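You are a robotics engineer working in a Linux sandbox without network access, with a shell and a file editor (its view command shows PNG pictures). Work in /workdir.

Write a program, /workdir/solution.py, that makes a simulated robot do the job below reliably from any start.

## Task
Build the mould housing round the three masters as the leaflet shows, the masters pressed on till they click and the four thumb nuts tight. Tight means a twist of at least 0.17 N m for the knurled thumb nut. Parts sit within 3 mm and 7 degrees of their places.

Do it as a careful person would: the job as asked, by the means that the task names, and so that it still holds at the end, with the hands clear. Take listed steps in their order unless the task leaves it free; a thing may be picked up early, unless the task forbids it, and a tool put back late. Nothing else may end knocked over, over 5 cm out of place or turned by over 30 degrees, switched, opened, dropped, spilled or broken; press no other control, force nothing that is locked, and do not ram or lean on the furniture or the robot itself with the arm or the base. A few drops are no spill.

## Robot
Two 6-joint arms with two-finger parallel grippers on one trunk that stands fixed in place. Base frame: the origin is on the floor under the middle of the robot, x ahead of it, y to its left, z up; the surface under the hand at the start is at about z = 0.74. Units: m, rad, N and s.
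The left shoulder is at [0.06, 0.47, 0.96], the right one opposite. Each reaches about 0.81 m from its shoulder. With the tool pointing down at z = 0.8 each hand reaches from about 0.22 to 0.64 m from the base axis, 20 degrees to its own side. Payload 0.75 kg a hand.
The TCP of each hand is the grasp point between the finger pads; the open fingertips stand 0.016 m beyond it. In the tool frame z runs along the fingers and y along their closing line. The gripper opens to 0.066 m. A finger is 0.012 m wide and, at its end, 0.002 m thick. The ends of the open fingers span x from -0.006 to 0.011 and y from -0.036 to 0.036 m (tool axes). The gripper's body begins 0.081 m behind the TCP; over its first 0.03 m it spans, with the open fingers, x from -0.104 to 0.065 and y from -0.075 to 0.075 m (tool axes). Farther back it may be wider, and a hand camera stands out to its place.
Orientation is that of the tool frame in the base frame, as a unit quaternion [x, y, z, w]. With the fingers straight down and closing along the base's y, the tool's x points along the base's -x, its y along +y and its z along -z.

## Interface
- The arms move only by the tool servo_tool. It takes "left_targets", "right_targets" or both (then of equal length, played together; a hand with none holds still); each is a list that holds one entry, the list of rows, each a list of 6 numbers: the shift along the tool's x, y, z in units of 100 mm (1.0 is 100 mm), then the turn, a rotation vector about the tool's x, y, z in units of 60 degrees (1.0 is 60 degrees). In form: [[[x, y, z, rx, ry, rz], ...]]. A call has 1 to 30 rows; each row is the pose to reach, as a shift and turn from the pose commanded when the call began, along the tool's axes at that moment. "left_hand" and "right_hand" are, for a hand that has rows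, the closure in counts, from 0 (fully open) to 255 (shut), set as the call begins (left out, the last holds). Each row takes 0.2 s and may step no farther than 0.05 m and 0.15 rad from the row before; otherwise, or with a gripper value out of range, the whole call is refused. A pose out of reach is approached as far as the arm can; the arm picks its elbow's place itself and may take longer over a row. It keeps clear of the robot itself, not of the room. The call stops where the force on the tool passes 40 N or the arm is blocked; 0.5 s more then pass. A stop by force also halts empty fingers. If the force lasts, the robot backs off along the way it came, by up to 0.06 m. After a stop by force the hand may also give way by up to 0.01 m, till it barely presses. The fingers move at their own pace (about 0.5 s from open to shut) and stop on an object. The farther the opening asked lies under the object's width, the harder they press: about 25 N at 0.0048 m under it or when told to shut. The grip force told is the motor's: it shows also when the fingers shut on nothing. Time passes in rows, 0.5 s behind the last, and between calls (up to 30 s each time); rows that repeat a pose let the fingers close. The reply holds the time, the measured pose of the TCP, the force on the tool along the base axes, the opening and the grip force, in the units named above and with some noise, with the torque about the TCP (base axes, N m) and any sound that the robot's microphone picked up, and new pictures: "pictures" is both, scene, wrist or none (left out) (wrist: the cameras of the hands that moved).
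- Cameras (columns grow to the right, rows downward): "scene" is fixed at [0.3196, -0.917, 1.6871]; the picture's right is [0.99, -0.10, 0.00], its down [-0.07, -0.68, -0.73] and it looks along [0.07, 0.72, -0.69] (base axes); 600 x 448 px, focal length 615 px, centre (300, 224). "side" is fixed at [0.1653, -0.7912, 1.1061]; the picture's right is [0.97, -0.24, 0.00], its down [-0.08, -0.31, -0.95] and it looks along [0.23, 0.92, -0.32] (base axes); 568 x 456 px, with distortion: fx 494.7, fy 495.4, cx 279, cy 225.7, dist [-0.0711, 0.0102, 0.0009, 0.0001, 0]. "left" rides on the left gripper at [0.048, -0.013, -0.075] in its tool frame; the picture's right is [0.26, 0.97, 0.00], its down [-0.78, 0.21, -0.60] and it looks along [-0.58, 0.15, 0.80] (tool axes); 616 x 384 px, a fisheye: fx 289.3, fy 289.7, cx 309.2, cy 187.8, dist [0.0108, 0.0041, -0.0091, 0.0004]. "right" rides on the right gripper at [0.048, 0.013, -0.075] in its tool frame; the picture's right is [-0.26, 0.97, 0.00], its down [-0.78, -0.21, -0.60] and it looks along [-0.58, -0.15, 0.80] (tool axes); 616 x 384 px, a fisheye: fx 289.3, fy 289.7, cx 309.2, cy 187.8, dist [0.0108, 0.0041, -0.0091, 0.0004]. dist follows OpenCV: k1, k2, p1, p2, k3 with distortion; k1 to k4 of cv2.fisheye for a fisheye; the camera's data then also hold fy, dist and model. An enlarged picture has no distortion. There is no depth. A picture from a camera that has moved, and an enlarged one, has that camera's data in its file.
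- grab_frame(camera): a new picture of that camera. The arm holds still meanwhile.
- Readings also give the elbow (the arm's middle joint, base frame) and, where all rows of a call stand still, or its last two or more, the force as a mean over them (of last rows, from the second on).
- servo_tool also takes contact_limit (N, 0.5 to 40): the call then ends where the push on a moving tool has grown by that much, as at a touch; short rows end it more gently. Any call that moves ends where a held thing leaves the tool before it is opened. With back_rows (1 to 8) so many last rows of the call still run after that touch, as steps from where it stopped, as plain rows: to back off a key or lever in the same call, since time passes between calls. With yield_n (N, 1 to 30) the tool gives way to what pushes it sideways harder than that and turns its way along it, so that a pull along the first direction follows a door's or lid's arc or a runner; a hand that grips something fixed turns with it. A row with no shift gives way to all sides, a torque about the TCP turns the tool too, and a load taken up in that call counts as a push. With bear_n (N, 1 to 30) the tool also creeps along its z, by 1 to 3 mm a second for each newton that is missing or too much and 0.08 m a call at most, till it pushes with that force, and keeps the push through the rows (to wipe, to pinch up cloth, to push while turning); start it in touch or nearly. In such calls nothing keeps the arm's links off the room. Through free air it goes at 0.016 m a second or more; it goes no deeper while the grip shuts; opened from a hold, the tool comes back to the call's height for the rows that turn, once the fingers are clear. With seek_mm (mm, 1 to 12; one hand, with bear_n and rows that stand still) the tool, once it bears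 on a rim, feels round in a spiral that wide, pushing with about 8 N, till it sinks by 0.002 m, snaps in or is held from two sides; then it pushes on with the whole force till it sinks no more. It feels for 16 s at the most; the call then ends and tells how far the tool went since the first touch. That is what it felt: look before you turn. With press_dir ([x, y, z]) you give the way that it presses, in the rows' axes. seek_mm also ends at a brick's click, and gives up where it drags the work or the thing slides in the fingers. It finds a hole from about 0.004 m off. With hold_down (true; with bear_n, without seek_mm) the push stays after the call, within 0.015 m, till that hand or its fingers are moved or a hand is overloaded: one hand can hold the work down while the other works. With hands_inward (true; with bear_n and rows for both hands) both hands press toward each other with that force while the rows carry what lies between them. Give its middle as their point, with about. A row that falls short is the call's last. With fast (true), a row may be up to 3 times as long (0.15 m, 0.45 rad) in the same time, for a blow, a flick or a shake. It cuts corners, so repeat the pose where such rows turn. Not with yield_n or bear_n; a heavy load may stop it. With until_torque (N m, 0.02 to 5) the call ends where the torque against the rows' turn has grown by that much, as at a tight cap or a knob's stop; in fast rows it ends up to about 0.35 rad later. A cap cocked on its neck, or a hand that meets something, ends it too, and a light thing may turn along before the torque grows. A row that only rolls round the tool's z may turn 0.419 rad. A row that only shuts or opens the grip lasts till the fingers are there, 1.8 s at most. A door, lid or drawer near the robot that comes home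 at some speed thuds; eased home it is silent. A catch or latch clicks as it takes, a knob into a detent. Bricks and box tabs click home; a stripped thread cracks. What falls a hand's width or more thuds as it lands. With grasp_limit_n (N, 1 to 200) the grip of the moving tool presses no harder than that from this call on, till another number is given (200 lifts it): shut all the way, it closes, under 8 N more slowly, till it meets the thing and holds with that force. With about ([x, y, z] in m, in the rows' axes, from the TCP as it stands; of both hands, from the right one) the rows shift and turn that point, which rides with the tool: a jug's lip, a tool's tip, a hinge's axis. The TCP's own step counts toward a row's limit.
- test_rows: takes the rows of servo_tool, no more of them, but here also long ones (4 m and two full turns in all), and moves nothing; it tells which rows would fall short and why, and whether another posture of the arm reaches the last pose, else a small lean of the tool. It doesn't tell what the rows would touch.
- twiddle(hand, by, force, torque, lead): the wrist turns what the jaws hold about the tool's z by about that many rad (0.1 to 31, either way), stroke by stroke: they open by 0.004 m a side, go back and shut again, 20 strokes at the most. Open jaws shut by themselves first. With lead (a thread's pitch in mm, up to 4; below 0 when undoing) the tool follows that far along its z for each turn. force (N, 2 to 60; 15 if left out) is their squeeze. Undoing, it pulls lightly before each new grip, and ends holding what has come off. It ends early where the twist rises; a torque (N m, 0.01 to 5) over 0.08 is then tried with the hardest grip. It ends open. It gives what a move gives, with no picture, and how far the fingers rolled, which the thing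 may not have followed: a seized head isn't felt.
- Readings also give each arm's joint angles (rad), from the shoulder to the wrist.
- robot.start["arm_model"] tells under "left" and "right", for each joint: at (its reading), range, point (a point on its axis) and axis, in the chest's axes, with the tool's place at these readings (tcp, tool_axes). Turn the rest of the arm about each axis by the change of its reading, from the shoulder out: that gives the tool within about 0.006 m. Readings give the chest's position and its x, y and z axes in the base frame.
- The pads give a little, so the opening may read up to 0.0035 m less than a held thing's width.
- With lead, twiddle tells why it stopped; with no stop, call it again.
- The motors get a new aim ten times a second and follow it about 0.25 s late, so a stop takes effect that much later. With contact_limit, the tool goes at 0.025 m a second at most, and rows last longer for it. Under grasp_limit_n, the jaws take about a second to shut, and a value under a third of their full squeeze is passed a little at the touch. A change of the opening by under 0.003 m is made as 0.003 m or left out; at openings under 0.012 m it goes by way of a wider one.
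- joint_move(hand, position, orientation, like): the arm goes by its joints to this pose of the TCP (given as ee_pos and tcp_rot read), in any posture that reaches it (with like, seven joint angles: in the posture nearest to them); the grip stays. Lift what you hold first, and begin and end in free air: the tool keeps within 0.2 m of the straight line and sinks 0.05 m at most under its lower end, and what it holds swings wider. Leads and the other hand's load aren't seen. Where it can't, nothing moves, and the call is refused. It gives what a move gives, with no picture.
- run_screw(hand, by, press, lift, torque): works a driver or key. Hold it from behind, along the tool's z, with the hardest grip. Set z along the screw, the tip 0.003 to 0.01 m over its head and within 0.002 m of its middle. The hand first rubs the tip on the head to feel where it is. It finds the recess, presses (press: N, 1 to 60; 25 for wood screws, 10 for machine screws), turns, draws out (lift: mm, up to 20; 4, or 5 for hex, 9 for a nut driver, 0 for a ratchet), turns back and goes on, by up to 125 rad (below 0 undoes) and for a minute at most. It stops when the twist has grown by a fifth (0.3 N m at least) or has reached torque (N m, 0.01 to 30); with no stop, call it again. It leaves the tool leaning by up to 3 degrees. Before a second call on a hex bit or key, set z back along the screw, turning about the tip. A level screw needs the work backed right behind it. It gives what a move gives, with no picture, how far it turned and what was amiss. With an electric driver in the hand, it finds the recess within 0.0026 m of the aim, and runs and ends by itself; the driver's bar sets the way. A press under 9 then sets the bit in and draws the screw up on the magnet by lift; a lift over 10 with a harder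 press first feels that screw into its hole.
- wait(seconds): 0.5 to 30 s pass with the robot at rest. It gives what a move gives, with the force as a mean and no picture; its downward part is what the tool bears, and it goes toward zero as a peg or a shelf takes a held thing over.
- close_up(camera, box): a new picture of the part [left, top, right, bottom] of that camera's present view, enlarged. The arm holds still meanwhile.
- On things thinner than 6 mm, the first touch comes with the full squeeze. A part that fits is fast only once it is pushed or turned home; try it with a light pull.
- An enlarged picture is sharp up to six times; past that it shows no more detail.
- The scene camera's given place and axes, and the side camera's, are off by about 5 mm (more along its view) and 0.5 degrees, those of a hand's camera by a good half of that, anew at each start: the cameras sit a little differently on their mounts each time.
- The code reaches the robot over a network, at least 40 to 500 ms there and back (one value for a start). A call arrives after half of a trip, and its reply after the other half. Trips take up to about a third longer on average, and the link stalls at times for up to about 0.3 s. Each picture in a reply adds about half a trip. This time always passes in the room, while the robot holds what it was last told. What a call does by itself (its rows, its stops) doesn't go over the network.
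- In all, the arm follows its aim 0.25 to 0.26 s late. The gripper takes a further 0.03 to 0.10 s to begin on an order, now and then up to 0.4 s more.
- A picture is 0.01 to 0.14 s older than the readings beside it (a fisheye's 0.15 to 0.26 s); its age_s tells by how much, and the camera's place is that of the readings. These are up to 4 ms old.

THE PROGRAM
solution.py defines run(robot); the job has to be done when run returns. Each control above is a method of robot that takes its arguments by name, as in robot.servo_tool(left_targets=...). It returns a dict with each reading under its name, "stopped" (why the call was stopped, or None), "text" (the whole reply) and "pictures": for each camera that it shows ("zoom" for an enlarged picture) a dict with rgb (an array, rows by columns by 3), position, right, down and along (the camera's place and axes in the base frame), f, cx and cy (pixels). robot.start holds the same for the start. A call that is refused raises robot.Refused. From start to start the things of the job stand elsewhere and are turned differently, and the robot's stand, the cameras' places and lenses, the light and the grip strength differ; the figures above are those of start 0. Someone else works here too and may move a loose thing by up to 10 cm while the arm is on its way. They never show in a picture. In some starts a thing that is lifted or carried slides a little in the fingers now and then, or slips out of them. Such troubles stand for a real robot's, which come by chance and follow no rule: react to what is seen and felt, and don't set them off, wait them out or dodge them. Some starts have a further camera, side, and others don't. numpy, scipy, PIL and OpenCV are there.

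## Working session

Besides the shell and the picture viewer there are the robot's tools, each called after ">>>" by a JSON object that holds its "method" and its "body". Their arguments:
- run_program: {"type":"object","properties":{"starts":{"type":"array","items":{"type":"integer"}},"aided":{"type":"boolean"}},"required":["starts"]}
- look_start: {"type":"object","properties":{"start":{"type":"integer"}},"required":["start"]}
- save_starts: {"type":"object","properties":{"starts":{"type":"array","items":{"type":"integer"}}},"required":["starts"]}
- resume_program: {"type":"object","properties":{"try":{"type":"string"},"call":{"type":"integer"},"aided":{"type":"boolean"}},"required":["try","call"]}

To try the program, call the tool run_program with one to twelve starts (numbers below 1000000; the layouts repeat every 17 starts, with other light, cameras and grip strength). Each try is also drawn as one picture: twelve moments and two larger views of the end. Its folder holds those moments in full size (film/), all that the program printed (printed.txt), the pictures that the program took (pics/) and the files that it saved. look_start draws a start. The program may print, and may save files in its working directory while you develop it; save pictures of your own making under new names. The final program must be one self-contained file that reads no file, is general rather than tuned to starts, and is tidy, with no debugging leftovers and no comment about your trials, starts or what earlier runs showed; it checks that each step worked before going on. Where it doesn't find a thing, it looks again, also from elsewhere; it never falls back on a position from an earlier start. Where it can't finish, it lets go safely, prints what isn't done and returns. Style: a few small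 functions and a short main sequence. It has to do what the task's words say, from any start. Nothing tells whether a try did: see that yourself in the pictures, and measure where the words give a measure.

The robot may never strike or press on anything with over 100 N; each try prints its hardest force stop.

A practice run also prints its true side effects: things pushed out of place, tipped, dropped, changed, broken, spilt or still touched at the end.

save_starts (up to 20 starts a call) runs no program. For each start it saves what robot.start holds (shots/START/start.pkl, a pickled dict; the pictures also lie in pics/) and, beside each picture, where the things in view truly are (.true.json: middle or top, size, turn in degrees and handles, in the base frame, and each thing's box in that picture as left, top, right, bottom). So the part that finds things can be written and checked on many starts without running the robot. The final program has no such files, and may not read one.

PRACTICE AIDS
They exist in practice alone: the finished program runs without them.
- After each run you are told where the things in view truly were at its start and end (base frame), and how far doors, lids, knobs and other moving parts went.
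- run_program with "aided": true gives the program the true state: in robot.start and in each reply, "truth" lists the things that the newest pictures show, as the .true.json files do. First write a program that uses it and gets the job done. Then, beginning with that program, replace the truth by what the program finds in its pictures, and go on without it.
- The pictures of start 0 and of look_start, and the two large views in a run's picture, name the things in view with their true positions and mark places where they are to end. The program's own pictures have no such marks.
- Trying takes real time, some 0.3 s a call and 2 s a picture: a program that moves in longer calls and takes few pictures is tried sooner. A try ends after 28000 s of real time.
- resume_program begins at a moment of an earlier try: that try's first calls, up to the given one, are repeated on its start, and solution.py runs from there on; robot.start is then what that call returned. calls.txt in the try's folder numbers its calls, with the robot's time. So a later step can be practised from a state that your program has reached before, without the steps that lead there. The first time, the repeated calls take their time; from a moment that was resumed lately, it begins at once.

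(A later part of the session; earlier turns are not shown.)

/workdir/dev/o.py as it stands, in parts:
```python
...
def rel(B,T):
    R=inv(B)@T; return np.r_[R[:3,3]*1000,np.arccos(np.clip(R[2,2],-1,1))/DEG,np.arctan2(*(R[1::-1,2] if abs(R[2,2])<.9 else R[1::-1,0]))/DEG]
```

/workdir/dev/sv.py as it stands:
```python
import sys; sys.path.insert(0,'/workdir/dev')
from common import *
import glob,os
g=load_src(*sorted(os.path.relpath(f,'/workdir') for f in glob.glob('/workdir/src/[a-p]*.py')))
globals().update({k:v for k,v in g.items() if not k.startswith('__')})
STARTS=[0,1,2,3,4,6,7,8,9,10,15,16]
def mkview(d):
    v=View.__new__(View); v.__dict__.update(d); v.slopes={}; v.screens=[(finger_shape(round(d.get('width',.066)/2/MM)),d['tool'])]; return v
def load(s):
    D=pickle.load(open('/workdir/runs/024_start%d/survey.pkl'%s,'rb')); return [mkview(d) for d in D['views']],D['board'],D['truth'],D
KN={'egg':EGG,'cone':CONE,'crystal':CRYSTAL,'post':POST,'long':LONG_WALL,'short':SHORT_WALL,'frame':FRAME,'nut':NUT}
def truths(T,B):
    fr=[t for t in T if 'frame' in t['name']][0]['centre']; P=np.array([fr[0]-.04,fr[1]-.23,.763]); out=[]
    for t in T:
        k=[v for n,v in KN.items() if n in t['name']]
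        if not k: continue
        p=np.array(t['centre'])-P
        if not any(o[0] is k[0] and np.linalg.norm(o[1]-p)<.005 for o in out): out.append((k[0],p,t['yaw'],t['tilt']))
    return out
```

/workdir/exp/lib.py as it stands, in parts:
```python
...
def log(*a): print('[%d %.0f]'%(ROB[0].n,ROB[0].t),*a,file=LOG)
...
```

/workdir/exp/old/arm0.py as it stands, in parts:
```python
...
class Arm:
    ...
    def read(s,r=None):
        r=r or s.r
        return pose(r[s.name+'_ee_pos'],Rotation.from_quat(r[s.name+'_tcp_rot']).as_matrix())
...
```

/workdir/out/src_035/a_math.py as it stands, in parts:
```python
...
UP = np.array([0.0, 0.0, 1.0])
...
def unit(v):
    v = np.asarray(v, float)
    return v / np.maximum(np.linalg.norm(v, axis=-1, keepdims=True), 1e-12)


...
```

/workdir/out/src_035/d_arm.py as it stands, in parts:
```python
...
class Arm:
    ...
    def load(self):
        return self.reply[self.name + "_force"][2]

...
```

```bash
cd /workdir; cut -c1-300 runs/036_start95/log.txt; ls runs | tail -3
```

```text
[1034 1228] === slot 12 nut
[1034 1228]  plan nut [-177.  -88.   -6.    0.   62.]  cost 4.3 left angle 40 w 25 cpu 4
[1036 1235]    1 nut  fit [-177.3  -88.2   -5.5    0.7   61.6] sup 0.33 73 change [ 0.2  0.   0.   0.6 -0.4  0. ]
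[1048 1245]    2 nut held fit [-176.2  -88.1   28.7    0.6  166.7] sup 0.40 57 change [-1.   0.1  0.2  0.1  0.8 -0. ]
[1048 1245]    seat left lean 39 [ 45.  -75.   62.1]
[1050 1248]    3 nut held fit [ 17.9 -61.1  79.5   0.8 150.3] sup 0.50 57 change [ 0.2 -0.   0.3  0.1 -0.3  0. ]
[1051 1248]    4 byframe [  0.2   0.2  47.5   0.1 179.6] sup 0.78 62
[1051 1248]    5 plate [-0.2  0.2 -0.   0.  -0.1] sup 0.68 78
[1060 1256]     gate h 2.3 stray 0.36 load 0.5 w 22.4
[1084 1274]   PROBE (4, 0) from 4.0 h 3.25 load 5.7 at [ 4.7 -1. ] calls 23 ([0.62, 0.014, 0.827], 'tilt', 6, 'yaw', -53.0, [0.819, 0.836]) | 3.2/0.5/2 3.2/0.6/3 3.2/0.9/3 3.2/0.8/4 3.2/0.7/4 3.2/1.1/5 3.3/1.2/6
[1085 1275]      after: free False h 2.82 load 1.2
[1111 1295]   PROBE (2.5, 0) from 4.8 h 0.78 load 7.1 at [ 1.6 -1.1] calls 25 ([0.617, 0.014, 0.825], 'tilt', 0, 'yaw', -52.0, [0.819, 0.832]) | 4.2/1.0/2 4.4/1.4/0 1.3/2.0/0 1.3/2.1/2 1.3/2.0/2 1.3/1.7/4 0.8/1.4/7
[1112 1296]      after: free False h 0.84 load 1.0
[1152 1327]   PROBE (1.5, 0) from 4.0 h 2.76 load 8.8 at [ 2.3 -1.2] calls 39 ([0.617, 0.014, 0.825], 'tilt', 0, 'yaw', -52.0, [0.819, 0.832]) | 3.7/0.9/4 2.8/1.2/2 2.8/1.4/4 2.8/1.4/6 2.9/1.4/4 2.8/1.3/5 2.8/1.5/9
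[1153 1328]      after: free False h 2.90 load 0.8
[1189 1356]   PROBE (0, 0) from 3.2 h 4.82 load 1.4 at [ 0.  -0.1] calls 35 ([0.615, 0.015, 0.827], 'tilt', 1, 'yaw', -53.0, [0.82, 0.834]) | 8.8/1.2/-0 8.8/1.5/1 4.5/0.5/-1 4.5/0.4/-0 4.6/0.2/-0 4.6/0.2/1 4.8/0.1/1
[1190 1357]      after: free False h 4.79 load -7.2
[1217 1377]   PROBE (-1.5, 0) from 4.8 h 5.86 load 0.1 at [-1.6 -0.4] calls 26 ([0.615, 0.014, 0.828], 'tilt', 3, 'yaw', -53.0, [0.821, 0.836]) | 8.8/0.8/-0 8.6/1.1/-1 6.2/0.7/-0 6.4/1.0/-0 5.5/0.3/-1 6.0/0.3/1 5.9/0.4/0
[1218 1378]      after: free False h 5.14 load -2.4
[1246 1399]   PROBE (-2.5, 0) from 5.1 h 2.80 load 6.3 at [-1.6  0.1] calls 27 ([0.614, 0.015, 0.825], 'tilt', 0, 'yaw', -53.0, [0.819, 0.832]) | 3.9/0.9/2 2.9/0.8/2 2.9/0.8/4 2.9/0.8/4 2.8/0.8/5 2.8/0.8/6 2.8/0.9/6
[1247 1400]      after: free False h 2.78 load 1.1
[1281 1426]   PROBE (-4, 0) from 4.3 h 2.89 load 3.0 at [-3.9 -1.4] calls 33 ([0.612, 0.013, 0.825], 'tilt', 1, 'yaw', -53.0, [0.819, 0.832]) | 4.3/1.5/-1 3.1/1.4/-1 3.0/1.4/-0 2.9/1.2/-0 3.0/1.1/1 2.8/1.4/3 2.9/1.4/3
[1282 1427]      after: free False h 3.41 load -6.0
[1310 1448]   PROBE (0, 4) from 3.4 h 6.45 load 2.3 at [0.9 3.4] calls 27 ([0.619, 0.017, 0.827], 'tilt', 2, 'yaw', -52.0, [0.82, 0.834]) | 8.2/1.3/0 6.4/1.1/2 6.4/0.6/0 6.4/0.6/0 6.5/0.6/0 6.3/1.0/2 6.4/1.0/2
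[1311 1449]      after: free False h 6.65 load -1.8
[1341 1472]   PROBE (0, 2.5) from 6.7 h 6.62 load 5.7 at [1.1 1.2] calls 29 ([0.619, 0.015, 0.827], 'tilt', 2, 'yaw', -53.0, [0.82, 0.834]) | 7.9/1.2/2 6.7/0.7/2 6.9/0.5/2 6.2/0.8/4 6.3/1.0/4 6.7/1.3/4 6.6/1.8/6
[1342 1473]      after: free False h 6.53 load 1.4
[1353 1480]   PROBE (0, 1.5) from 6.5 h 6.64 load 5.6 at [0.9 1.3] calls 10 ([0.619, 0.015, 0.827], 'tilt', 1, 'yaw', -52.0, [0.82, 0.834]) | 6.6/0.4/1 6.6/0.5/3 6.6/0.5/3 6.7/0.5/4 6.6/0.8/3 6.6/0.6/5 6.6/0.9/6
[1354 1482]      after: free False h 6.39 load 1.7
[1370 1493]   PROBE (0, 0) from 6.4 h 6.39 load 6.2 at [ 1.3 -1.3] calls 15 ([0.619, 0.012, 0.827], 'tilt', 1, 'yaw', -53.0, [0.82, 0.833]) | 6.2/0.1/2 6.3/0.1/2 6.3/0.2/3 6.2/0.1/4 6.2/0.7/3 6.3/1.5/5 6.4/1.8/6
[1371 1494]      after: free False h 6.26 load 2.3
[1396 1513]   PROBE (0, -1.5) from 6.3 h 6.37 load 6.3 at [ 0.6 -2.5] calls 24 ([0.619, 0.011, 0.827], 'tilt', 2, 'yaw', -53.0, [0.82, 0.834]) | 6.2/1.1/1 6.2/1.0/2 6.0/0.7/3 6.1/0.5/4 6.1/0.4/4 6.4/0.8/5 6.4/1.1/6
[1397 1514]      after: free False h 6.32 load 0.9
[1413 1526]   PROBE (0, -2.5) from 6.3 h 6.26 load 5.1 at [ 2.1 -3.2] calls 15 ([0.62, 0.011, 0.827], 'tilt', 1, 'yaw', -52.0, [0.82, 0.833]) | 6.4/0.3/1 6.0/0.4/3 6.1/0.8/2 6.4/1.2/4 6.3/2.1/4 6.3/2.2/5 6.3/2.2/5
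[1414 1527]      after: free False h 6.24 load -0.4
[1448 1553]   PROBE (0, -4) from 6.2 h 1.92 load 7.5 at [ 0.3 -6. ] calls 33 ([0.618, 0.008, 0.822], 'tilt', 3, 'yaw', -52.0, [0.815, 0.83]) | 5.6/1.9/4 2.3/2.2/3 2.3/2.1/5 2.3/1.9/4 1.8/2.1/7 1.9/2.0/6 1.9/2.0/8
[1449 1554]      after: free False h 1.99 load 3.3
[1485 1582]   PROBE (0, 0) from 5.6 h 4.14 load 5.3 at [ 0.4 -0.5] calls 35 ([0.621, 0.012, 0.827], 'tilt', 23, 'yaw', -55.0, [0.814, 0.839]) | 7.4/1.9/1 6.9/1.5/1 5.6/1.1/2 4.7/1.4/1 4.5/0.2/4 4.1/0.6/4 4.1/0.7/5
[1486 1583]      after: free False h 3.32 load -1.4
[1486 1583]     end h 3.3 stray 1.25 load -1.4 w 22.1
[1492 1587]    6 byframe [ -0.1   1.9  47.5   0.1 179.2] sup 0.45 161
[1492 1587]    7 plate [ 0.   1.8 -0.   0.  -0.2] sup 0.57 88
[1493 1587]    8 nut  fit [ 44.2 -72.6  61.9   0.  149.8] sup 0.05 72 change [ 0.9 -0.3 -0.1  0.   0.  -0. ]
[1493 1587] TROUBLE seat:2176 < fill:2184 < persist:2233 the nut is not seen in its place
[1493 1587] GAVE UP enough
035_start98
035_start99
036_start95
```

```bash
cd /workdir && ls runs/035_start101/film; python3 -c "
from PIL import Image; print(Image.open('runs/035_start101/film.png').size)"
```

```text
00_0s.png
01_98s.png
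02_185s.png
03_370s.png
04_564s.png
05_968s.png
06_1192s.png
07_1634s.png
08_2009s.png
09_2737s.png
10_3201s.png
11_3636s.png
(1280, 1000)
```

View /workdir/runs/035_start101/film.png

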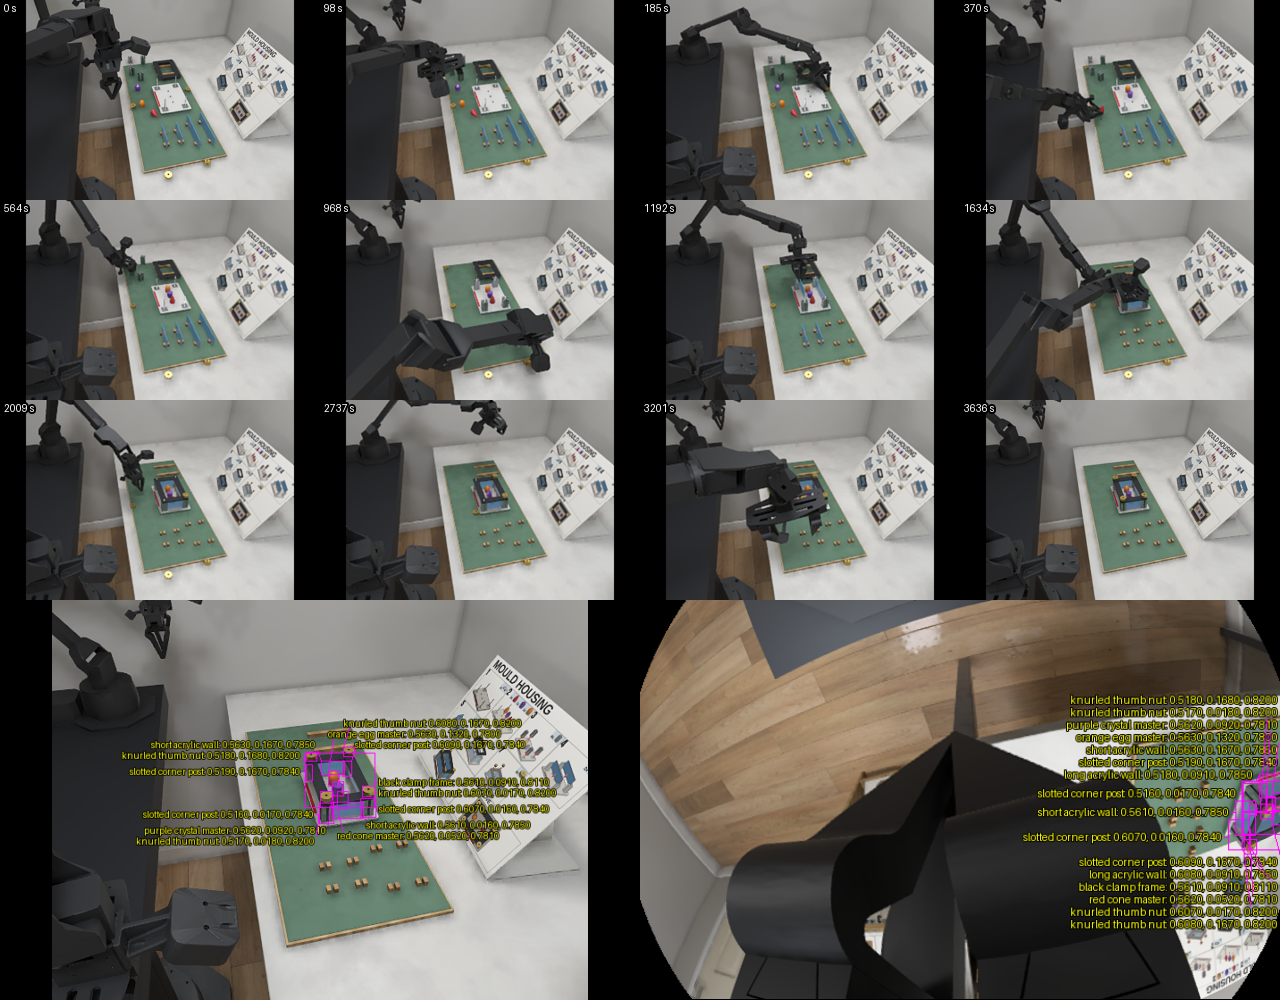

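```bash
cd /workdir && cat dev/o.py && cat > /tmp/b.py <<'E'
import sys; sys.argv=['x','033,035']; __name__='y'
exec(open('/workdir/dev/o.py').read())
exec(open('/workdir/dev/rel.py').read())
np.set_printoptions(precision=1,suppress=True,linewidth=200)
out=[]
for d,slot,lean,gate,end,res,seq in rows:
    L=open('runs/'+d+'/log.txt').read().split('\n'); i=[k for k,l in enumerate(L) if l.startswith('[%d '%gate) and 'gate' in l][0]
    held=[l for l in L[:i] if 'nut held' in l][-2:]; n=int(held[-1].split(']')[1].split()[0])
    o=pickle.load(open('runs/%s/o%03d.pkl'%(d,n),'rb')); cam=o['view']['T'][:3,3]; T=o['T']; s=unit(T[:3,3]-cam)
    pl=[l for l in L[:i] if ' plate [' in l or 'byframe' in l][-2:]; P=[np.array(l.split('[')[2].split(']')[0].split(),float) for l in pl]
    pre=[q for q in seq if q[0]<=end]; q=pre[-2]; h=min(x[3] for x in pre[-6:])
    first=[x for x in pre[-7:-1] if x[3]<h+.45][0]
    sz=s.copy(); lat=unit(s*(1,1,0)); th=np.degrees(np.arccos(-s[2]))
    e=np.r_[first[4],h]; along=e@lat; across=e@np.cross(UP,lat); perp=h*np.sin(np.radians(th))+along*np.cos(np.radians(th))
    good=res.startswith('ok') and not (d=='035_start90' and 'ok 0.31' in res) or d=='035_start85' or (d[:3]=='033' and res[:3]=='BAD' and float(res.split()[1])>.5)
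    out.append((good,th,'%-13s %d %-8s ln %2d view %2.0f h %4.1f along %4.1f across %4.1f perp %4.1f sup %s tilt %.1f plate-frame %s %s'%(d,slot,res,lean,th,h,along,across,perp,held[-1].split('sup')[1].split('change')[0],np.degrees(np.arccos(min(1,T[2,2]))),(P[1]-P[0])[:2],pl[1].split('sup')[1])))
for g,th,l in sorted(out): print(l)
E
python3 /tmp/b.py | cut -c2-
```

```text
exec(open('/workdir/dev/sv.py').read())
def obs(run,n):
    o=pickle.load(open('/workdir/runs/%s/o%03d.pkl'%(run,n),'rb')); o['v']=mkview(dict(o['view'],tool=o['tool'],width=o['width'])); o['k']=[k for k in KIT if k.name==o['kind']][0]; return o
def bench_for(B,P=None):
    b=Bench.__new__(Bench); b.board=B; b.plate=B if P is None else P; b.things=[]; b.arms=[]; b.blind=False; return b
def survey(f):
    D=pickle.load(open('/workdir/runs/'+f,'rb')); b=bench_for(D['board'],D['plate']); S=Survey(b); S.add([mkview(d) for d in D['views']]); return b,S,D
def rel(B,T):
    R=inv(B)@T; return np.r_[R[:3,3]*1000,np.arccos(np.clip(R[2,2],-1,1))/DEG,np.arctan2(*(R[1::-1,2] if abs(R[2,2])<.9 else R[1::-1,0]))/DEG]Traceback (most recent call last):
  File "/tmp/b.py", line 12, in <module>
    first=[x for x in pre[-7:-1] if x[3]<h+.45][0]
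          ~~~~~~~~~~~~~~~~~~~~~~~~~~~~~~~~~~~~~^^^
IndexError: list index out of range
```

```bash
cd /workdir && sed -i 's/first=\[x for x in pre\[-7:-1\] if/first=[x for x in pre[-7:] if/' /tmp/b.py && python3 /tmp/b.py | cut -c2- | sed 's/_start/ /; s/plate-frame/pf/' | tr -s ' '
```

```text
35 90 14 retry ln 29 view 7 h 4.9 along -1.0 across 1.4 perp -0.4 sup 0.69 54 tilt 3.9 pf [-1.8 -0.7] 0.58 74
35 101 14 BAD 0.10 ln 30 view 9 h 3.8 along -0.1 across 0.4 perp 0.5 sup 0.59 54 tilt 0.6 pf [1.3 1.2] 0.86 164
35 96 15 BAD 0.18 ln 31 view 9 h 1.8 along 0.7 across -1.6 perp 1.0 sup 0.65 55 tilt 0.4 pf [-1.7 0.5] 0.54 63
33 84 15 BAD 0.25 ln 39 view 13 h 1.9 along 0.4 across 0.1 perp 0.8 sup 0.56 58 tilt 0.6 pf [1.1 0.7] 0.82 120
35 101 13 BAD 0.23 ln 14 view 14 h 2.3 along -0.3 across 0.0 perp 0.3 sup 0.64 60 tilt 0.6 pf [1.3 1.6] 0.79 122
35 101 14 BAD 0.10 ln 39 view 15 h 3.4 along 0.3 across -0.0 perp 1.2 sup 0.67 58 tilt 0.5 pf [-2.6 1.2] 0.54 79
35 90 14 BAD 0.19 ln 41 view 15 h 1.9 along 0.5 across -0.4 perp 1.0 sup 0.71 61 tilt 1.6 pf [1.6 1.2] 0.78 86
35 99 13 BAD 0.33 ln 0 view 26 h 2.3 along 0.3 across 0.8 perp 1.3 sup 0.63 70 tilt 0.8 pf [ 1.5 -2.2] 0.52 157
35 101 15 BAD 0.01 ln 14 view 40 h 2.3 along 0.8 across -0.9 perp 2.1 sup 0.73 66 tilt 0.7 pf [1.4 1.1] 0.86 209
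35 99 13 BAD 0.36 ln 15 view 41 h 1.9 along -0.5 across 0.3 perp 0.9 sup 0.76 66 tilt 0.6 pf [1.4 1.6] 0.75 106
35 96 14 BAD 0.36 ln 15 view 42 h 2.6 along -0.7 across -0.0 perp 1.2 sup 0.79 60 tilt 0.3 pf [1.1 1.1] 0.88 247
33 84 15 retry ln 16 view 44 h -4.7 along -0.7 across 0.4 perp -3.7 sup 0.62 60 tilt 0.7 pf [1.4 0.7] 0.88 217
33 84 15 retry ln 16 view 44 h -4.7 along 0.7 across -0.5 perp -2.7 sup 0.60 60 tilt 0.0 pf [1.5 0.7] 0.88 220
33 84 15 retry ln 16 view 44 h -3.7 along -0.6 across 0.3 perp -3.0 sup 0.62 60 tilt 0.2 pf [1.4 0.6] 0.87 217
33 71 12 BAD 0.06 ln 29 view 55 h 0.9 along 1.5 across 0.3 perp 1.6 sup 0.79 60 tilt 0.2 pf [-0.1 0.7] 0.72 96
33 84 15 BAD 0.19 ln 36 view 63 h 0.2 along -0.0 across 0.2 perp 0.2 sup 0.50 72 tilt 0.6 pf [1.6 1. ] 0.74 87
35 90 14 ok 0.31 ln 40 view 65 h 1.6 along 0.3 across -1.0 perp 1.6 sup 0.63 74 tilt 0.3 pf [-1. 1.2] 0.63 79
35 90 14 BAD 0.29 ln 40 view 65 h 1.2 along 1.0 across -0.1 perp 1.5 sup 0.71 72 tilt 0.4 pf [1.7 1.1] 0.67 218
35 98 15 ok 0.65 ln 29 view 5 h 1.6 along 0.3 across -0.2 perp 0.4 sup 0.70 48 tilt 1.1 pf [0.7 0.1] 0.68 71
33 69 15 ok 0.63 ln 30 view 7 h 3.3 along -0.3 across 0.8 perp 0.1 sup 0.69 56 tilt 0.9 pf [-0.7 0.8] 0.83 140
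35 85 13 BAD 0.29 ln 30 view 8 h 2.0 along -0.0 across 0.8 perp 0.3 sup 0.49 52 tilt 1.8 pf [1.5 1.2] 0.81 84
33 84 14 ok 0.46 ln 30 view 8 h 4.1 along -0.1 across -0.5 perp 0.5 sup 0.56 54 tilt 0.4 pf [1.3 0.6] 0.87 145
35 85 15 ok 0.63 ln 30 view 9 h 2.2 along -0.8 across 0.6 perp -0.5 sup 0.66 54 tilt 0.2 pf [-1.7 0.4] 0.53 132
33 71 12 ok 0.46 ln 31 view 9 h 1.1 along -0.1 across 0.6 perp 0.1 sup 0.65 55 tilt 1.7 pf [0.1 0.9] 0.82 127
35 99 13 ok 0.49 ln 18 view 11 h 2.5 along -1.0 across -0.3 perp -0.5 sup 0.56 54 tilt 0.7 pf [1.5 1.4] 0.89 125
33 74 12 ok 0.56 ln 16 view 13 h 0.0 along 0.1 across -0.3 perp 0.1 sup 0.67 58 tilt 2.3 pf [-0.4 0.3] 0.88 126
33 75 12 ok 0.68 ln 15 view 13 h 1.8 along 0.3 across 0.3 perp 0.7 sup 0.71 56 tilt 0.4 pf [-0.7 -0.2] 0.86 100
33 76 12 ok 0.63 ln 15 view 14 h 0.5 along -0.2 across 0.2 perp -0.1 sup 0.67 56 tilt 0.6 pf [-1. -0.5] 0.88 125
35 88 14 ok 0.73 ln 15 view 14 h 0.1 along 0.2 across 0.4 perp 0.2 sup 0.71 59 tilt 0.2 pf [1.1 1.4] 0.83 86
33 84 13 ok 0.71 ln 15 view 14 h 1.0 along 0.0 across -0.5 perp 0.3 sup 0.70 60 tilt 1.0 pf [0.8 0.4] 0.85 122
35 96 15 ok 0.66 ln 40 view 14 h 0.9 along 0.5 across 0.7 perp 0.7 sup 0.73 65 tilt 4.6 pf [1.3 0.9] 0.82 106
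35 95 13 ok 0.35 ln 39 view 14 h 2.0 along -0.1 across 0.1 perp 0.4 sup 0.64 60 tilt 0.6 pf [1.3 1.3] 0.75 98
35 92 12 ok 0.68 ln 15 view 14 h 1.5 along 0.4 across 0.0 perp 0.8 sup 0.72 56 tilt 0.4 pf [-0.8 1.1] 0.88 102
33 71 13 ok 0.67 ln 14 view 14 h -0.3 along -0.6 across -0.2 perp -0.7 sup 0.70 57 tilt 0.2 pf [-0.2 -0.2] 0.84 114
35 88 15 ok 0.54 ln 40 view 15 h 0.0 along 0.1 across -0.2 perp 0.1 sup 0.71 61 tilt 0.3 pf [ 0.5 -1.6] 0.42 87
35 88 13 ok 0.62 ln 15 view 15 h 2.4 along -0.1 across -0.3 perp 0.5 sup 0.72 61 tilt 0.4 pf [1.3 1.3] 0.90 133
33 78 12 BAD 0.55 ln 40 view 15 h 0.9 along 0.3 across -0.1 perp 0.5 sup 0.63 67 tilt 1.0 pf [-0.5 -0.1] 0.75 70
35 99 14 ok 0.70 ln 15 view 15 h 1.6 along -0.2 across 0.6 perp 0.2 sup 0.70 61 tilt 0.5 pf [-0.1 1.4] 0.78 89
35 101 14 ok 0.49 ln 39 view 15 h 1.8 along -1.2 across -0.3 perp -0.6 sup 0.51 58 tilt 0.8 pf [1.3 1.6] 0.73 109
33 71 14 ok 0.70 ln 40 view 16 h 1.8 along -0.3 across -0.1 perp 0.2 sup 0.70 60 tilt 0.8 pf [0.4 0. ] 0.86 118
35 95 12 ok 0.57 ln 41 view 16 h 1.1 along 0.5 across -0.1 perp 0.8 sup 0.63 67 tilt 0.3 pf [-0.3 0. ] 0.69 78
33 82 14 ok 0.72 ln 14 view 16 h 2.1 along -0.1 across 0.2 perp 0.5 sup 0.73 66 tilt 0.6 pf [ 0.2 -0.3] 0.88 88
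33 72 13 ok 0.40 ln 41 view 16 h 1.7 along -0.2 across 0.4 perp 0.2 sup 0.73 68 tilt 0.4 pf [-0.8 -0.6] 0.74 76
35 97 15 ok 0.32 ln 40 view 17 h 1.4 along -0.0 across 0.7 perp 0.4 sup 0.53 67 tilt 0.7 pf [1.1 1.4] 0.77 127
33 75 15 ok 0.71 ln 42 view 18 h 2.3 along 0.0 across -0.3 perp 0.7 sup 0.72 66 tilt 1.6 pf [-1.4 0.3] 0.70 78
33 72 15 ok 0.62 ln 50 view 24 h 1.2 along 0.1 across 0.2 perp 0.6 sup 0.71 67 tilt 0.4 pf [-0.2 -0.9] 0.71 85
35 87 13 ok 0.70 ln 3 view 25 h 1.8 along 0.6 across -0.6 perp 1.3 sup 0.72 66 tilt 1.7 pf [1.3 1.7] 0.80 116
35 90 14 ok 0.71 ln 0 view 26 h -1.1 along 0.1 across 0.8 perp -0.4 sup 0.76 65 tilt 0.5 pf [1.2 1.2] 0.64 74
35 87 15 ok 0.70 ln 0 view 27 h 1.8 along -0.4 across -0.2 perp 0.5 sup 0.71 64 tilt 0.3 pf [1.4 0. ] 0.78 98
33 82 13 ok 0.61 ln 1 view 27 h 1.3 along 0.9 across -0.0 perp 1.4 sup 0.64 70 tilt 0.9 pf [ 0.2 -0.3] 0.74 167
33 74 14 ok 0.63 ln 1 view 27 h 0.7 along -0.2 across -0.4 perp 0.1 sup 0.71 65 tilt 1.0 pf [-1. 0.7] 0.66 101
33 82 15 ok 0.68 ln 1 view 28 h 1.0 along -0.0 across 0.6 perp 0.4 sup 0.63 71 tilt 0.7 pf [ 0. -0.2] 0.75 103
33 70 13 ok 0.58 ln 1 view 28 h 0.4 along -0.5 across 0.3 perp -0.3 sup 0.63 63 tilt 3.8 pf [-1.1 0.1] 0.74 114
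33 70 15 ok 0.65 ln 2 view 31 h -0.2 along 0.7 across -0.6 perp 0.5 sup 0.68 61 tilt 1.1 pf [-0.7 0.2] 0.84 165
35 100 12 ok 0.60 ln 13 view 39 h 0.6 along 0.3 across -0.2 perp 0.6 sup 0.65 71 tilt 0.7 pf [0.6 0.1] 0.73 101
33 69 14 ok 0.67 ln 13 view 40 h 0.9 along -0.9 across -0.4 perp -0.1 sup 0.76 66 tilt 0.7 pf [-0.7 0.8] 0.89 247
35 92 13 ok 0.66 ln 15 view 40 h -0.5 along 0.4 across 0.1 perp -0.0 sup 0.70 65 tilt 0.7 pf [0.6 1.4] 0.69 96
33 69 12 ok 0.64 ln 14 view 40 h 0.4 along -0.5 across 0.1 perp -0.2 sup 0.71 65 tilt 1.0 pf [ 0.2 -0.1] 0.77 99
33 75 14 ok 0.70 ln 14 view 40 h 2.1 along -0.5 across -0.2 perp 1.0 sup 0.76 68 tilt 0.8 pf [-1.2 0.2] 0.70 250
35 90 12 ok 0.73 ln 15 view 40 h 0.3 along 0.3 across -0.1 perp 0.4 sup 0.75 65 tilt 0.7 pf [-0.5 0.9] 0.75 106
33 74 13 ok 0.72 ln 15 view 40 h -1.0 along -0.2 across 0.2 perp -0.8 sup 0.80 64 tilt 1.1 pf [-1.5 1.1] 0.70 114
35 98 14 ok 0.69 ln 15 view 40 h 0.5 along 0.0 across 0.2 perp 0.4 sup 0.77 64 tilt 0.6 pf [ 0.7 -0.1] 0.86 255
35 100 13 ok 0.73 ln 14 view 41 h -0.6 along -0.2 across 0.2 perp -0.5 sup 0.77 64 tilt 1.2 pf [0.8 1.6] 0.68 112
35 100 14 ok 0.66 ln 15 view 41 h 1.2 along -0.3 across 0.1 perp 0.6 sup 0.76 60 tilt 0.3 pf [1.1 1.2] 0.89 226
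35 101 13 ok 0.65 ln 15 view 41 h 0.1 along 2.6 across 1.3 perp 2.0 sup 0.68 61 tilt 0.7 pf [-1.5 2.2] 0.34 107
33 76 14 ok 0.69 ln 15 view 41 h 0.6 along -0.9 across -0.0 perp -0.2 sup 0.76 63 tilt 0.7 pf [-0.8 -0.7] 0.87 265
33 77 13 ok 0.68 ln 15 view 42 h 0.5 along 1.1 across -0.1 perp 1.2 sup 0.77 65 tilt 0.3 pf [ 0.4 -0.6] 0.73 97
35 96 12 ok 0.66 ln 15 view 42 h 1.4 along -0.7 across -0.0 perp 0.4 sup 0.77 60 tilt 0.8 pf [-0.8 0.1] 0.78 124
35 96 13 ok 0.69 ln 14 view 42 h 0.6 along -0.4 across 0.1 perp 0.1 sup 0.79 63 tilt 1.0 pf [1. 1.5] 0.75 125
35 95 15 ok 0.69 ln 13 view 42 h 1.4 along 0.5 across -0.3 perp 1.3 sup 0.79 64 tilt 0.7 pf [1.4 1.4] 0.88 214
35 92 14 ok 0.70 ln 15 view 42 h 0.2 along -0.5 across 0.1 perp -0.3 sup 0.79 60 tilt 0.8 pf [0.6 1.1] 0.88 226
33 77 14 ok 0.67 ln 13 view 42 h 0.9 along -0.2 across -0.2 perp 0.5 sup 0.78 60 tilt 1.0 pf [-0.1 -0.8] 0.89 265
35 97 14 ok 0.70 ln 15 view 42 h 1.2 along 0.5 across 0.5 perp 1.1 sup 0.79 65 tilt 0.1 pf [0.9 1.2] 0.88 252
35 98 13 ok 0.71 ln 15 view 42 h -0.4 along 0.1 across 0.1 perp -0.2 sup 0.81 64 tilt 0.5 pf [0.5 0.2] 0.78 99
35 85 12 ok 0.67 ln 15 view 42 h -0.1 along -0.3 across -0.1 perp -0.3 sup 0.69 63 tilt 0.5 pf [ 0.2 -0.3] 0.74 111
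33 69 13 ok 0.64 ln 15 view 43 h -0.5 along -0.5 across -0.3 perp -0.7 sup 0.79 59 tilt 0.3 pf [-0.8 1.2] 0.67 114
35 90 13 ok 0.68 ln 15 view 43 h 0.9 along -0.4 across -0.1 perp 0.3 sup 0.79 64 tilt 0.2 pf [0.7 1.7] 0.69 107
35 98 12 ok 0.66 ln 16 view 43 h -0.2 along 0.4 across 0.0 perp 0.2 sup 0.76 60 tilt 0.2 pf [-0.2 0.3] 0.74 112
33 75 13 BAD 0.68 ln 15 view 43 h -0.6 along -1.1 across 0.2 perp -1.2 sup 0.77 63 tilt 0.4 pf [-1.4 0.6] 0.68 109
35 85 14 ok 0.66 ln 15 view 43 h 0.2 along 0.4 across 0.0 perp 0.4 sup 0.76 60 tilt 0.4 pf [1.3 1.2] 0.89 230
33 72 14 ok 0.69 ln 15 view 43 h -0.2 along 0.5 across 0.7 perp 0.2 sup 0.80 63 tilt 0.6 pf [ 0.2 -0.9] 0.88 259
33 84 15 ok None ln 16 view 44 h -4.4 along 0.2 across 0.2 perp -2.9 sup 0.64 60 tilt 0.1 pf [1.4 0.7] 0.87 217
35 96 14 ok 0.73 ln 16 view 44 h 1.2 along -0.4 across -0.0 perp 0.5 sup 0.67 60 tilt 0.1 pf [1.2 0.8] 0.89 236
33 74 15 ok 0.70 ln 29 view 54 h 0.4 along -0.8 across 0.6 perp -0.1 sup 0.70 65 tilt 0.9 pf [-1.8 0.7] 0.78 109
35 97 12 ok 0.67 ln 29 view 55 h -0.7 along 0.4 across 0.6 perp -0.3 sup 0.73 64 tilt 0.3 pf [-0.7 1.9] 0.58 94
35 100 15 ok 0.68 ln 29 view 55 h 0.6 along 0.1 across 0.3 perp 0.5 sup 0.69 60 tilt 0.1 pf [0.8 1.3] 0.67 103
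35 99 12 ok 0.71 ln 30 view 55 h 0.5 along -0.1 across 0.0 perp 0.3 sup 0.80 65 tilt 0.6 pf [-0.8 -0.9] 0.74 84
35 87 12 ok 0.75 ln 30 view 55 h -0.1 along -0.4 across 0.2 perp -0.3 sup 0.83 62 tilt 0.8 pf [-0.6 -0.5] 0.73 82
35 88 12 ok 0.70 ln 29 view 55 h -0.8 along 0.4 across 0.1 perp -0.4 sup 0.82 61 tilt 0.6 pf [-0.4 0.1] 0.74 97
33 76 13 ok 0.77 ln 29 view 55 h -0.1 along -0.4 across -0.0 perp -0.3 sup 0.74 62 tilt 0.5 pf [-0.7 -0.4] 0.76 74
35 97 13 ok 0.64 ln 30 view 56 h 0.9 along 0.4 across -0.1 perp 1.0 sup 0.73 61 tilt 0.8 pf [0.9 2.3] 0.57 105
35 92 15 ok 0.73 ln 29 view 56 h 1.0 along -0.0 across 0.4 perp 0.8 sup 0.76 64 tilt 0.7 pf [0.4 1.4] 0.82 95
35 95 14 ok 0.70 ln 30 view 56 h -0.0 along -0.3 across 0.5 perp -0.1 sup 0.77 63 tilt 1.0 pf [1.2 0.9] 0.89 233
33 82 12 ok 0.70 ln 29 view 56 h -0.3 along 0.1 across 0.2 perp -0.2 sup 0.77 64 tilt 0.8 pf [-0.3 -0.2] 0.69 85
33 70 14 ok 0.72 ln 30 view 57 h 0.0 along -0.1 across -0.2 perp -0.1 sup 0.78 67 tilt 2.8 pf [-1. -0.4] 0.88 290
33 72 12 ok 0.77 ln 30 view 57 h -0.6 along -0.1 across 0.3 perp -0.6 sup 0.82 60 tilt 0.5 pf [-1. -0.2] 0.75 81
35 87 14 ok 0.74 ln 29 view 58 h 0.1 along 0.1 across -0.3 perp 0.1 sup 0.79 60 tilt 0.5 pf [1.5 1.2] 0.91 261
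33 70 12 ok 0.70 ln 30 view 58 h 0.1 along -0.3 across -0.5 perp -0.1 sup 0.79 69 tilt 0.8 pf [-1.7 0.3] 0.62 94
35 101 12 ok 0.69 ln 40 view 65 h 0.4 along 0.8 across -0.0 perp 0.7 sup 0.72 71 tilt 0.2 pf [-1.2 0.7] 0.65 72
33 82 13 ok 0.73 ln 40 view 66 h -0.1 along -0.2 across 0.4 perp -0.2 sup 0.72 71 tilt 0.1 pf [-0.4 0.3] 0.67 72
35 101 15 ok 0.68 ln 41 view 66 h -0.2 along 0.4 across 0.5 perp -0.0 sup 0.70 71 tilt 0.7 pf [2. 1.7] 0.67 78
33 84 12 ok 0.75 ln 40 view 66 h 1.2 along 0.3 across -0.5 perp 1.2 sup 0.71 78 tilt 0.6 pf [ 1.1 -0.7] 0.68 71
35 99 15 ok 0.63 ln 40 view 67 h 1.6 along 0.3 across 0.5 perp 1.6 sup 0.65 78 tilt 0.1 pf [0.6 1. ] 0.65 82
33 77 15 ok 0.73 ln 50 view 75 h 0.2 along -0.2 across 0.0 perp 0.1 sup 0.62 78 tilt 0.5 pf [ 0.6 -0.8] 0.75 74
```

```bash
cd /workdir && cat src/i_find.py | sed -n 95,165p; grep -n "GOOD_MATCH, \|FAIR_MATCH =\|GOOD_MATCH =" src/*.py; grep -n "def doubt" -A8 src/a_math.py; grep -n "def leaflet" -A16 src/*.py | tail -22; ls runs/035_start101/pics | sed -n 100,104p; ls runs/035_start101/pics | wc -l; cat dev/sv.py
```

```text
        if fit.support < least or any(gap(thing.T, fit.T)[0] < 12 * MM for thing in self.bench.things):
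            return False
        self.bench.things.append(Thing(kind, fit.T))
        for view, weight in zip(self.views, self.weights):
            weight *= view.shows(self.grid, [(kind.shape, fit.T)])
        return True

    def search(self, kind, hints, again):
        """Look for the missing parts of a kind; again gives more pictures of a doubtful place."""
        doubtful = []
        for view in self.views:
            view.slopes.clear()
        for place in itertools.chain(self.places(kind, missing(self.bench, kind) + 5), hints):
            if not missing(self.bench, kind):
                return
            fit = self.examine(kind, place)
            if not self.accept(kind, fit):
                doubtful.append((fit.support - 0.02 * len(doubtful), fit.T[:3, 3]))
        fits = []
        for _, place in sorted(doubtful, key=lambda option: -option[0]):
            if missing(self.bench, kind):
                self.add(again(place))
                fits.append(self.examine(kind, place))
                self.accept(kind, fits[-1], FAIR_MATCH)
        for fit in sorted(fits, key=lambda fit: -fit.support):
            if missing(self.bench, kind):
                self.accept(kind, fit, GOOD_MATCH)


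def missing(bench, kind):
    return KIT[kind] - sum(thing.kind is kind for thing in bench.things)


def settled(bench, kind, T):
    """The level rest, on the plate, the board or the table, that is nearest to a pose."""
    ups = np.array([(T @ like)[:3, :3] @ rest[2, :3] for rest in kind.rests for like in kind.likes])
    T = about(T[:3, 3], swing(ups[ups[:, 2].argmax()], UP)) @ T
    drops = bench.board[2, 3] - np.array([0, BOARD_DEPTH, TABLE_DEPTH]) * MM - apply(T, kind.shape.corners)[:, 2].min()
    return shift(z=min(drops, key=abs)) @ T


def look_round(bench, point):
    """Wide pictures of a place from several sides."""
    x, y, _ = apply(inv(bench.board), point) / MM
    arm, views = bench.arms[int(point[1] < 0)], []
    park(bench, bench.other(arm))
    with contextlib.suppress(Trouble):
        for dx, dy in (-70, 0), (20, 60), (20, -60):
            views += overview(bench, arm, x + dx, y + dy, 0.22)
    return views


def take_stock(bench):
    """Find the plate and every part that is not built in yet, first where it is expected and then anywhere."""
    survey, views = Survey(bench), []
    for arm in sorted(bench.arms, key=lambda arm: -gap(arm.tool, rest_pose(arm))[0]):
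        for x, y in [(-130, 70), (-130, 290), (-60, 400), (130, 300), (130, 100), (0, 100)]:
            views += overview(bench, arm, x, y * arm.side)
        park(bench, arm)
    if not bench.blind:
        track_plate(bench, best_views(views, bench.plate[:3, 3]), 12 * MM, rot_z(np.arange(-20, 21, 5) * DEG))
    for slot in bench.slots:
        if slot.thing and not slot.done:
            slot.thing.slot, slot.thing = None, None
    expected = [(t.kind, t.T) for t in bench.things if t.slot is None] or [(kind, bench.board @ T) for kind, T in HOMES]
    bench.things, bench.blind = [t for t in bench.things if t.slot is not None], False
    survey.add(views)
    gone = [(kind, T) for kind, T in expected if not survey.refind(kind, T)]
    for kind in KIT:
        survey.search(kind, [T[:3, 3] for other, T in gone if other is kind], functools.partial(look_round, bench))
    debug_stock(bench, survey)
src/i_find.py:6:GRAIN, GOOD_MATCH, FAIR_MATCH, SURE_MATCH = 2 * MM, 0.3, 0.45, 0.53
113:def doubt(shift_mm, turn_deg):
114-    """Covariance of a pose from its standard deviations, one for all axes or one for each."""
115-    return np.diag(np.r_[np.ones(3) * shift_mm * MM, np.ones(3) * turn_deg * DEG] ** 2)
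116-
117-
118-def seen_from(T, spread):
119-    """A covariance given along the base's axes, along those of a pose."""
120-    turned = np.kron(np.eye(2), T[:3, :3].T)
121-    return turned @ spread @ turned.T
src/g_bench.py-33-            x, middle = apply(inv(self.board), thing.T[:3, 3])[:2]
src/g_bench.py-34-            edge = np.maximum(edge, min(x + 0.035, 0.21) - 0.4 * np.maximum(abs(y - middle) - 0.03, 0))
src/g_bench.py-35-        return y, edge
src/g_bench.py-36-
src/g_bench.py-37-
src/g_bench.py-38-def screens(bench, T, thing=None):
src/g_bench.py-39-    """What may hide a thing at a pose: the racks, other things close to it, and the fingers that hold it."""
src/g_bench.py-40-    near = [t for t in bench.things if t is not thing and np.linalg.norm(t.T[:3, 3] - T[:3, 3]) < 0.13]
src/g_bench.py-41-    hands = [(arm.fingers, arm.tool) for arm in bench.arms if thing and arm.held is thing]
src/g_bench.py-42-    return [(t.kind.shape, t.T) for t in near] + [(FITTINGS, bench.board)] + hands
src/g_bench.py-43-
src/g_bench.py-44-
--
src/h_plan.py:195:def leaflet():
src/h_plan.py-196-    """All slots in the order of the leaflet's steps."""
src/h_plan.py-197-    top = 48 - POCKET_DEPTH
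src/h_plan.py-198-    return ([Slot(kind, 0, y, kind.half[2] / MM + 0.5, PEG_TOP - 0.5) for kind, y in ((EGG, 40), (CRYSTAL, 0), (CONE, -40))]
src/h_plan.py-199-            + [Slot(POST, x, y, top - 24, STUD_TOP + POCKET_DEPTH) for x, y in STUDS[::-1]]
src/h_plan.py-200-            + [Slot(LONG_WALL, x, 0, 22, top) for x in (45, -45)]
src/h_plan.py-201-            + [Slot(SHORT_WALL, 0, y, 22, top, 90) for y in (75, -75)]
src/h_plan.py-202-            + [Slot(FRAME, 0, 0, top + 3, STUD_TOP - top)]
src/h_plan.py-203-            + [Slot(NUT, x, y, STUD_TOP + 4.8, 1.7) for x, y in STUDS[::-1]])
1106_zoom.png
1107_zoom.json
1107_zoom.png
110_zoom.json
110_zoom.png
680
import sys; sys.path.insert(0,'/workdir/dev')
from common import *
import glob,os
g=load_src(*sorted(os.path.relpath(f,'/workdir') for f in glob.glob('/workdir/src/[a-p]*.py')))
globals().update({k:v for k,v in g.items() if not k.startswith('__')})
STARTS=[0,1,2,3,4,6,7,8,9,10,15,16]
def mkview(d):
    v=View.__new__(View); v.__dict__.update(d); v.slopes={}; v.screens=[(finger_shape(round(d.get('width',.066)/2/MM)),d['tool'])]; return v
def load(s):
    D=pickle.load(open('/workdir/runs/024_start%d/survey.pkl'%s,'rb')); return [mkview(d) for d in D['views']],D['board'],D['truth'],D
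KN={'egg':EGG,'cone':CONE,'crystal':CRYSTAL,'post':POST,'long':LONG_WALL,'short':SHORT_WALL,'frame':FRAME,'nut':NUT}
def truths(T,B):
    fr=[t for t in T if 'frame' in t['name']][0]['centre']; P=np.array([fr[0]-.04,fr[1]-.23,.763]); out=[]
    for t in T:
        k=[v for n,v in KN.items() if n in t['name']]
        if not k: continue
        p=np.array(t['centre'])-P
        if not any(o[0] is k[0] and np.linalg.norm(o[1]-p)<.005 for o in out): out.append((k[0],p,t['yaw'],t['tilt']))
    return out
```

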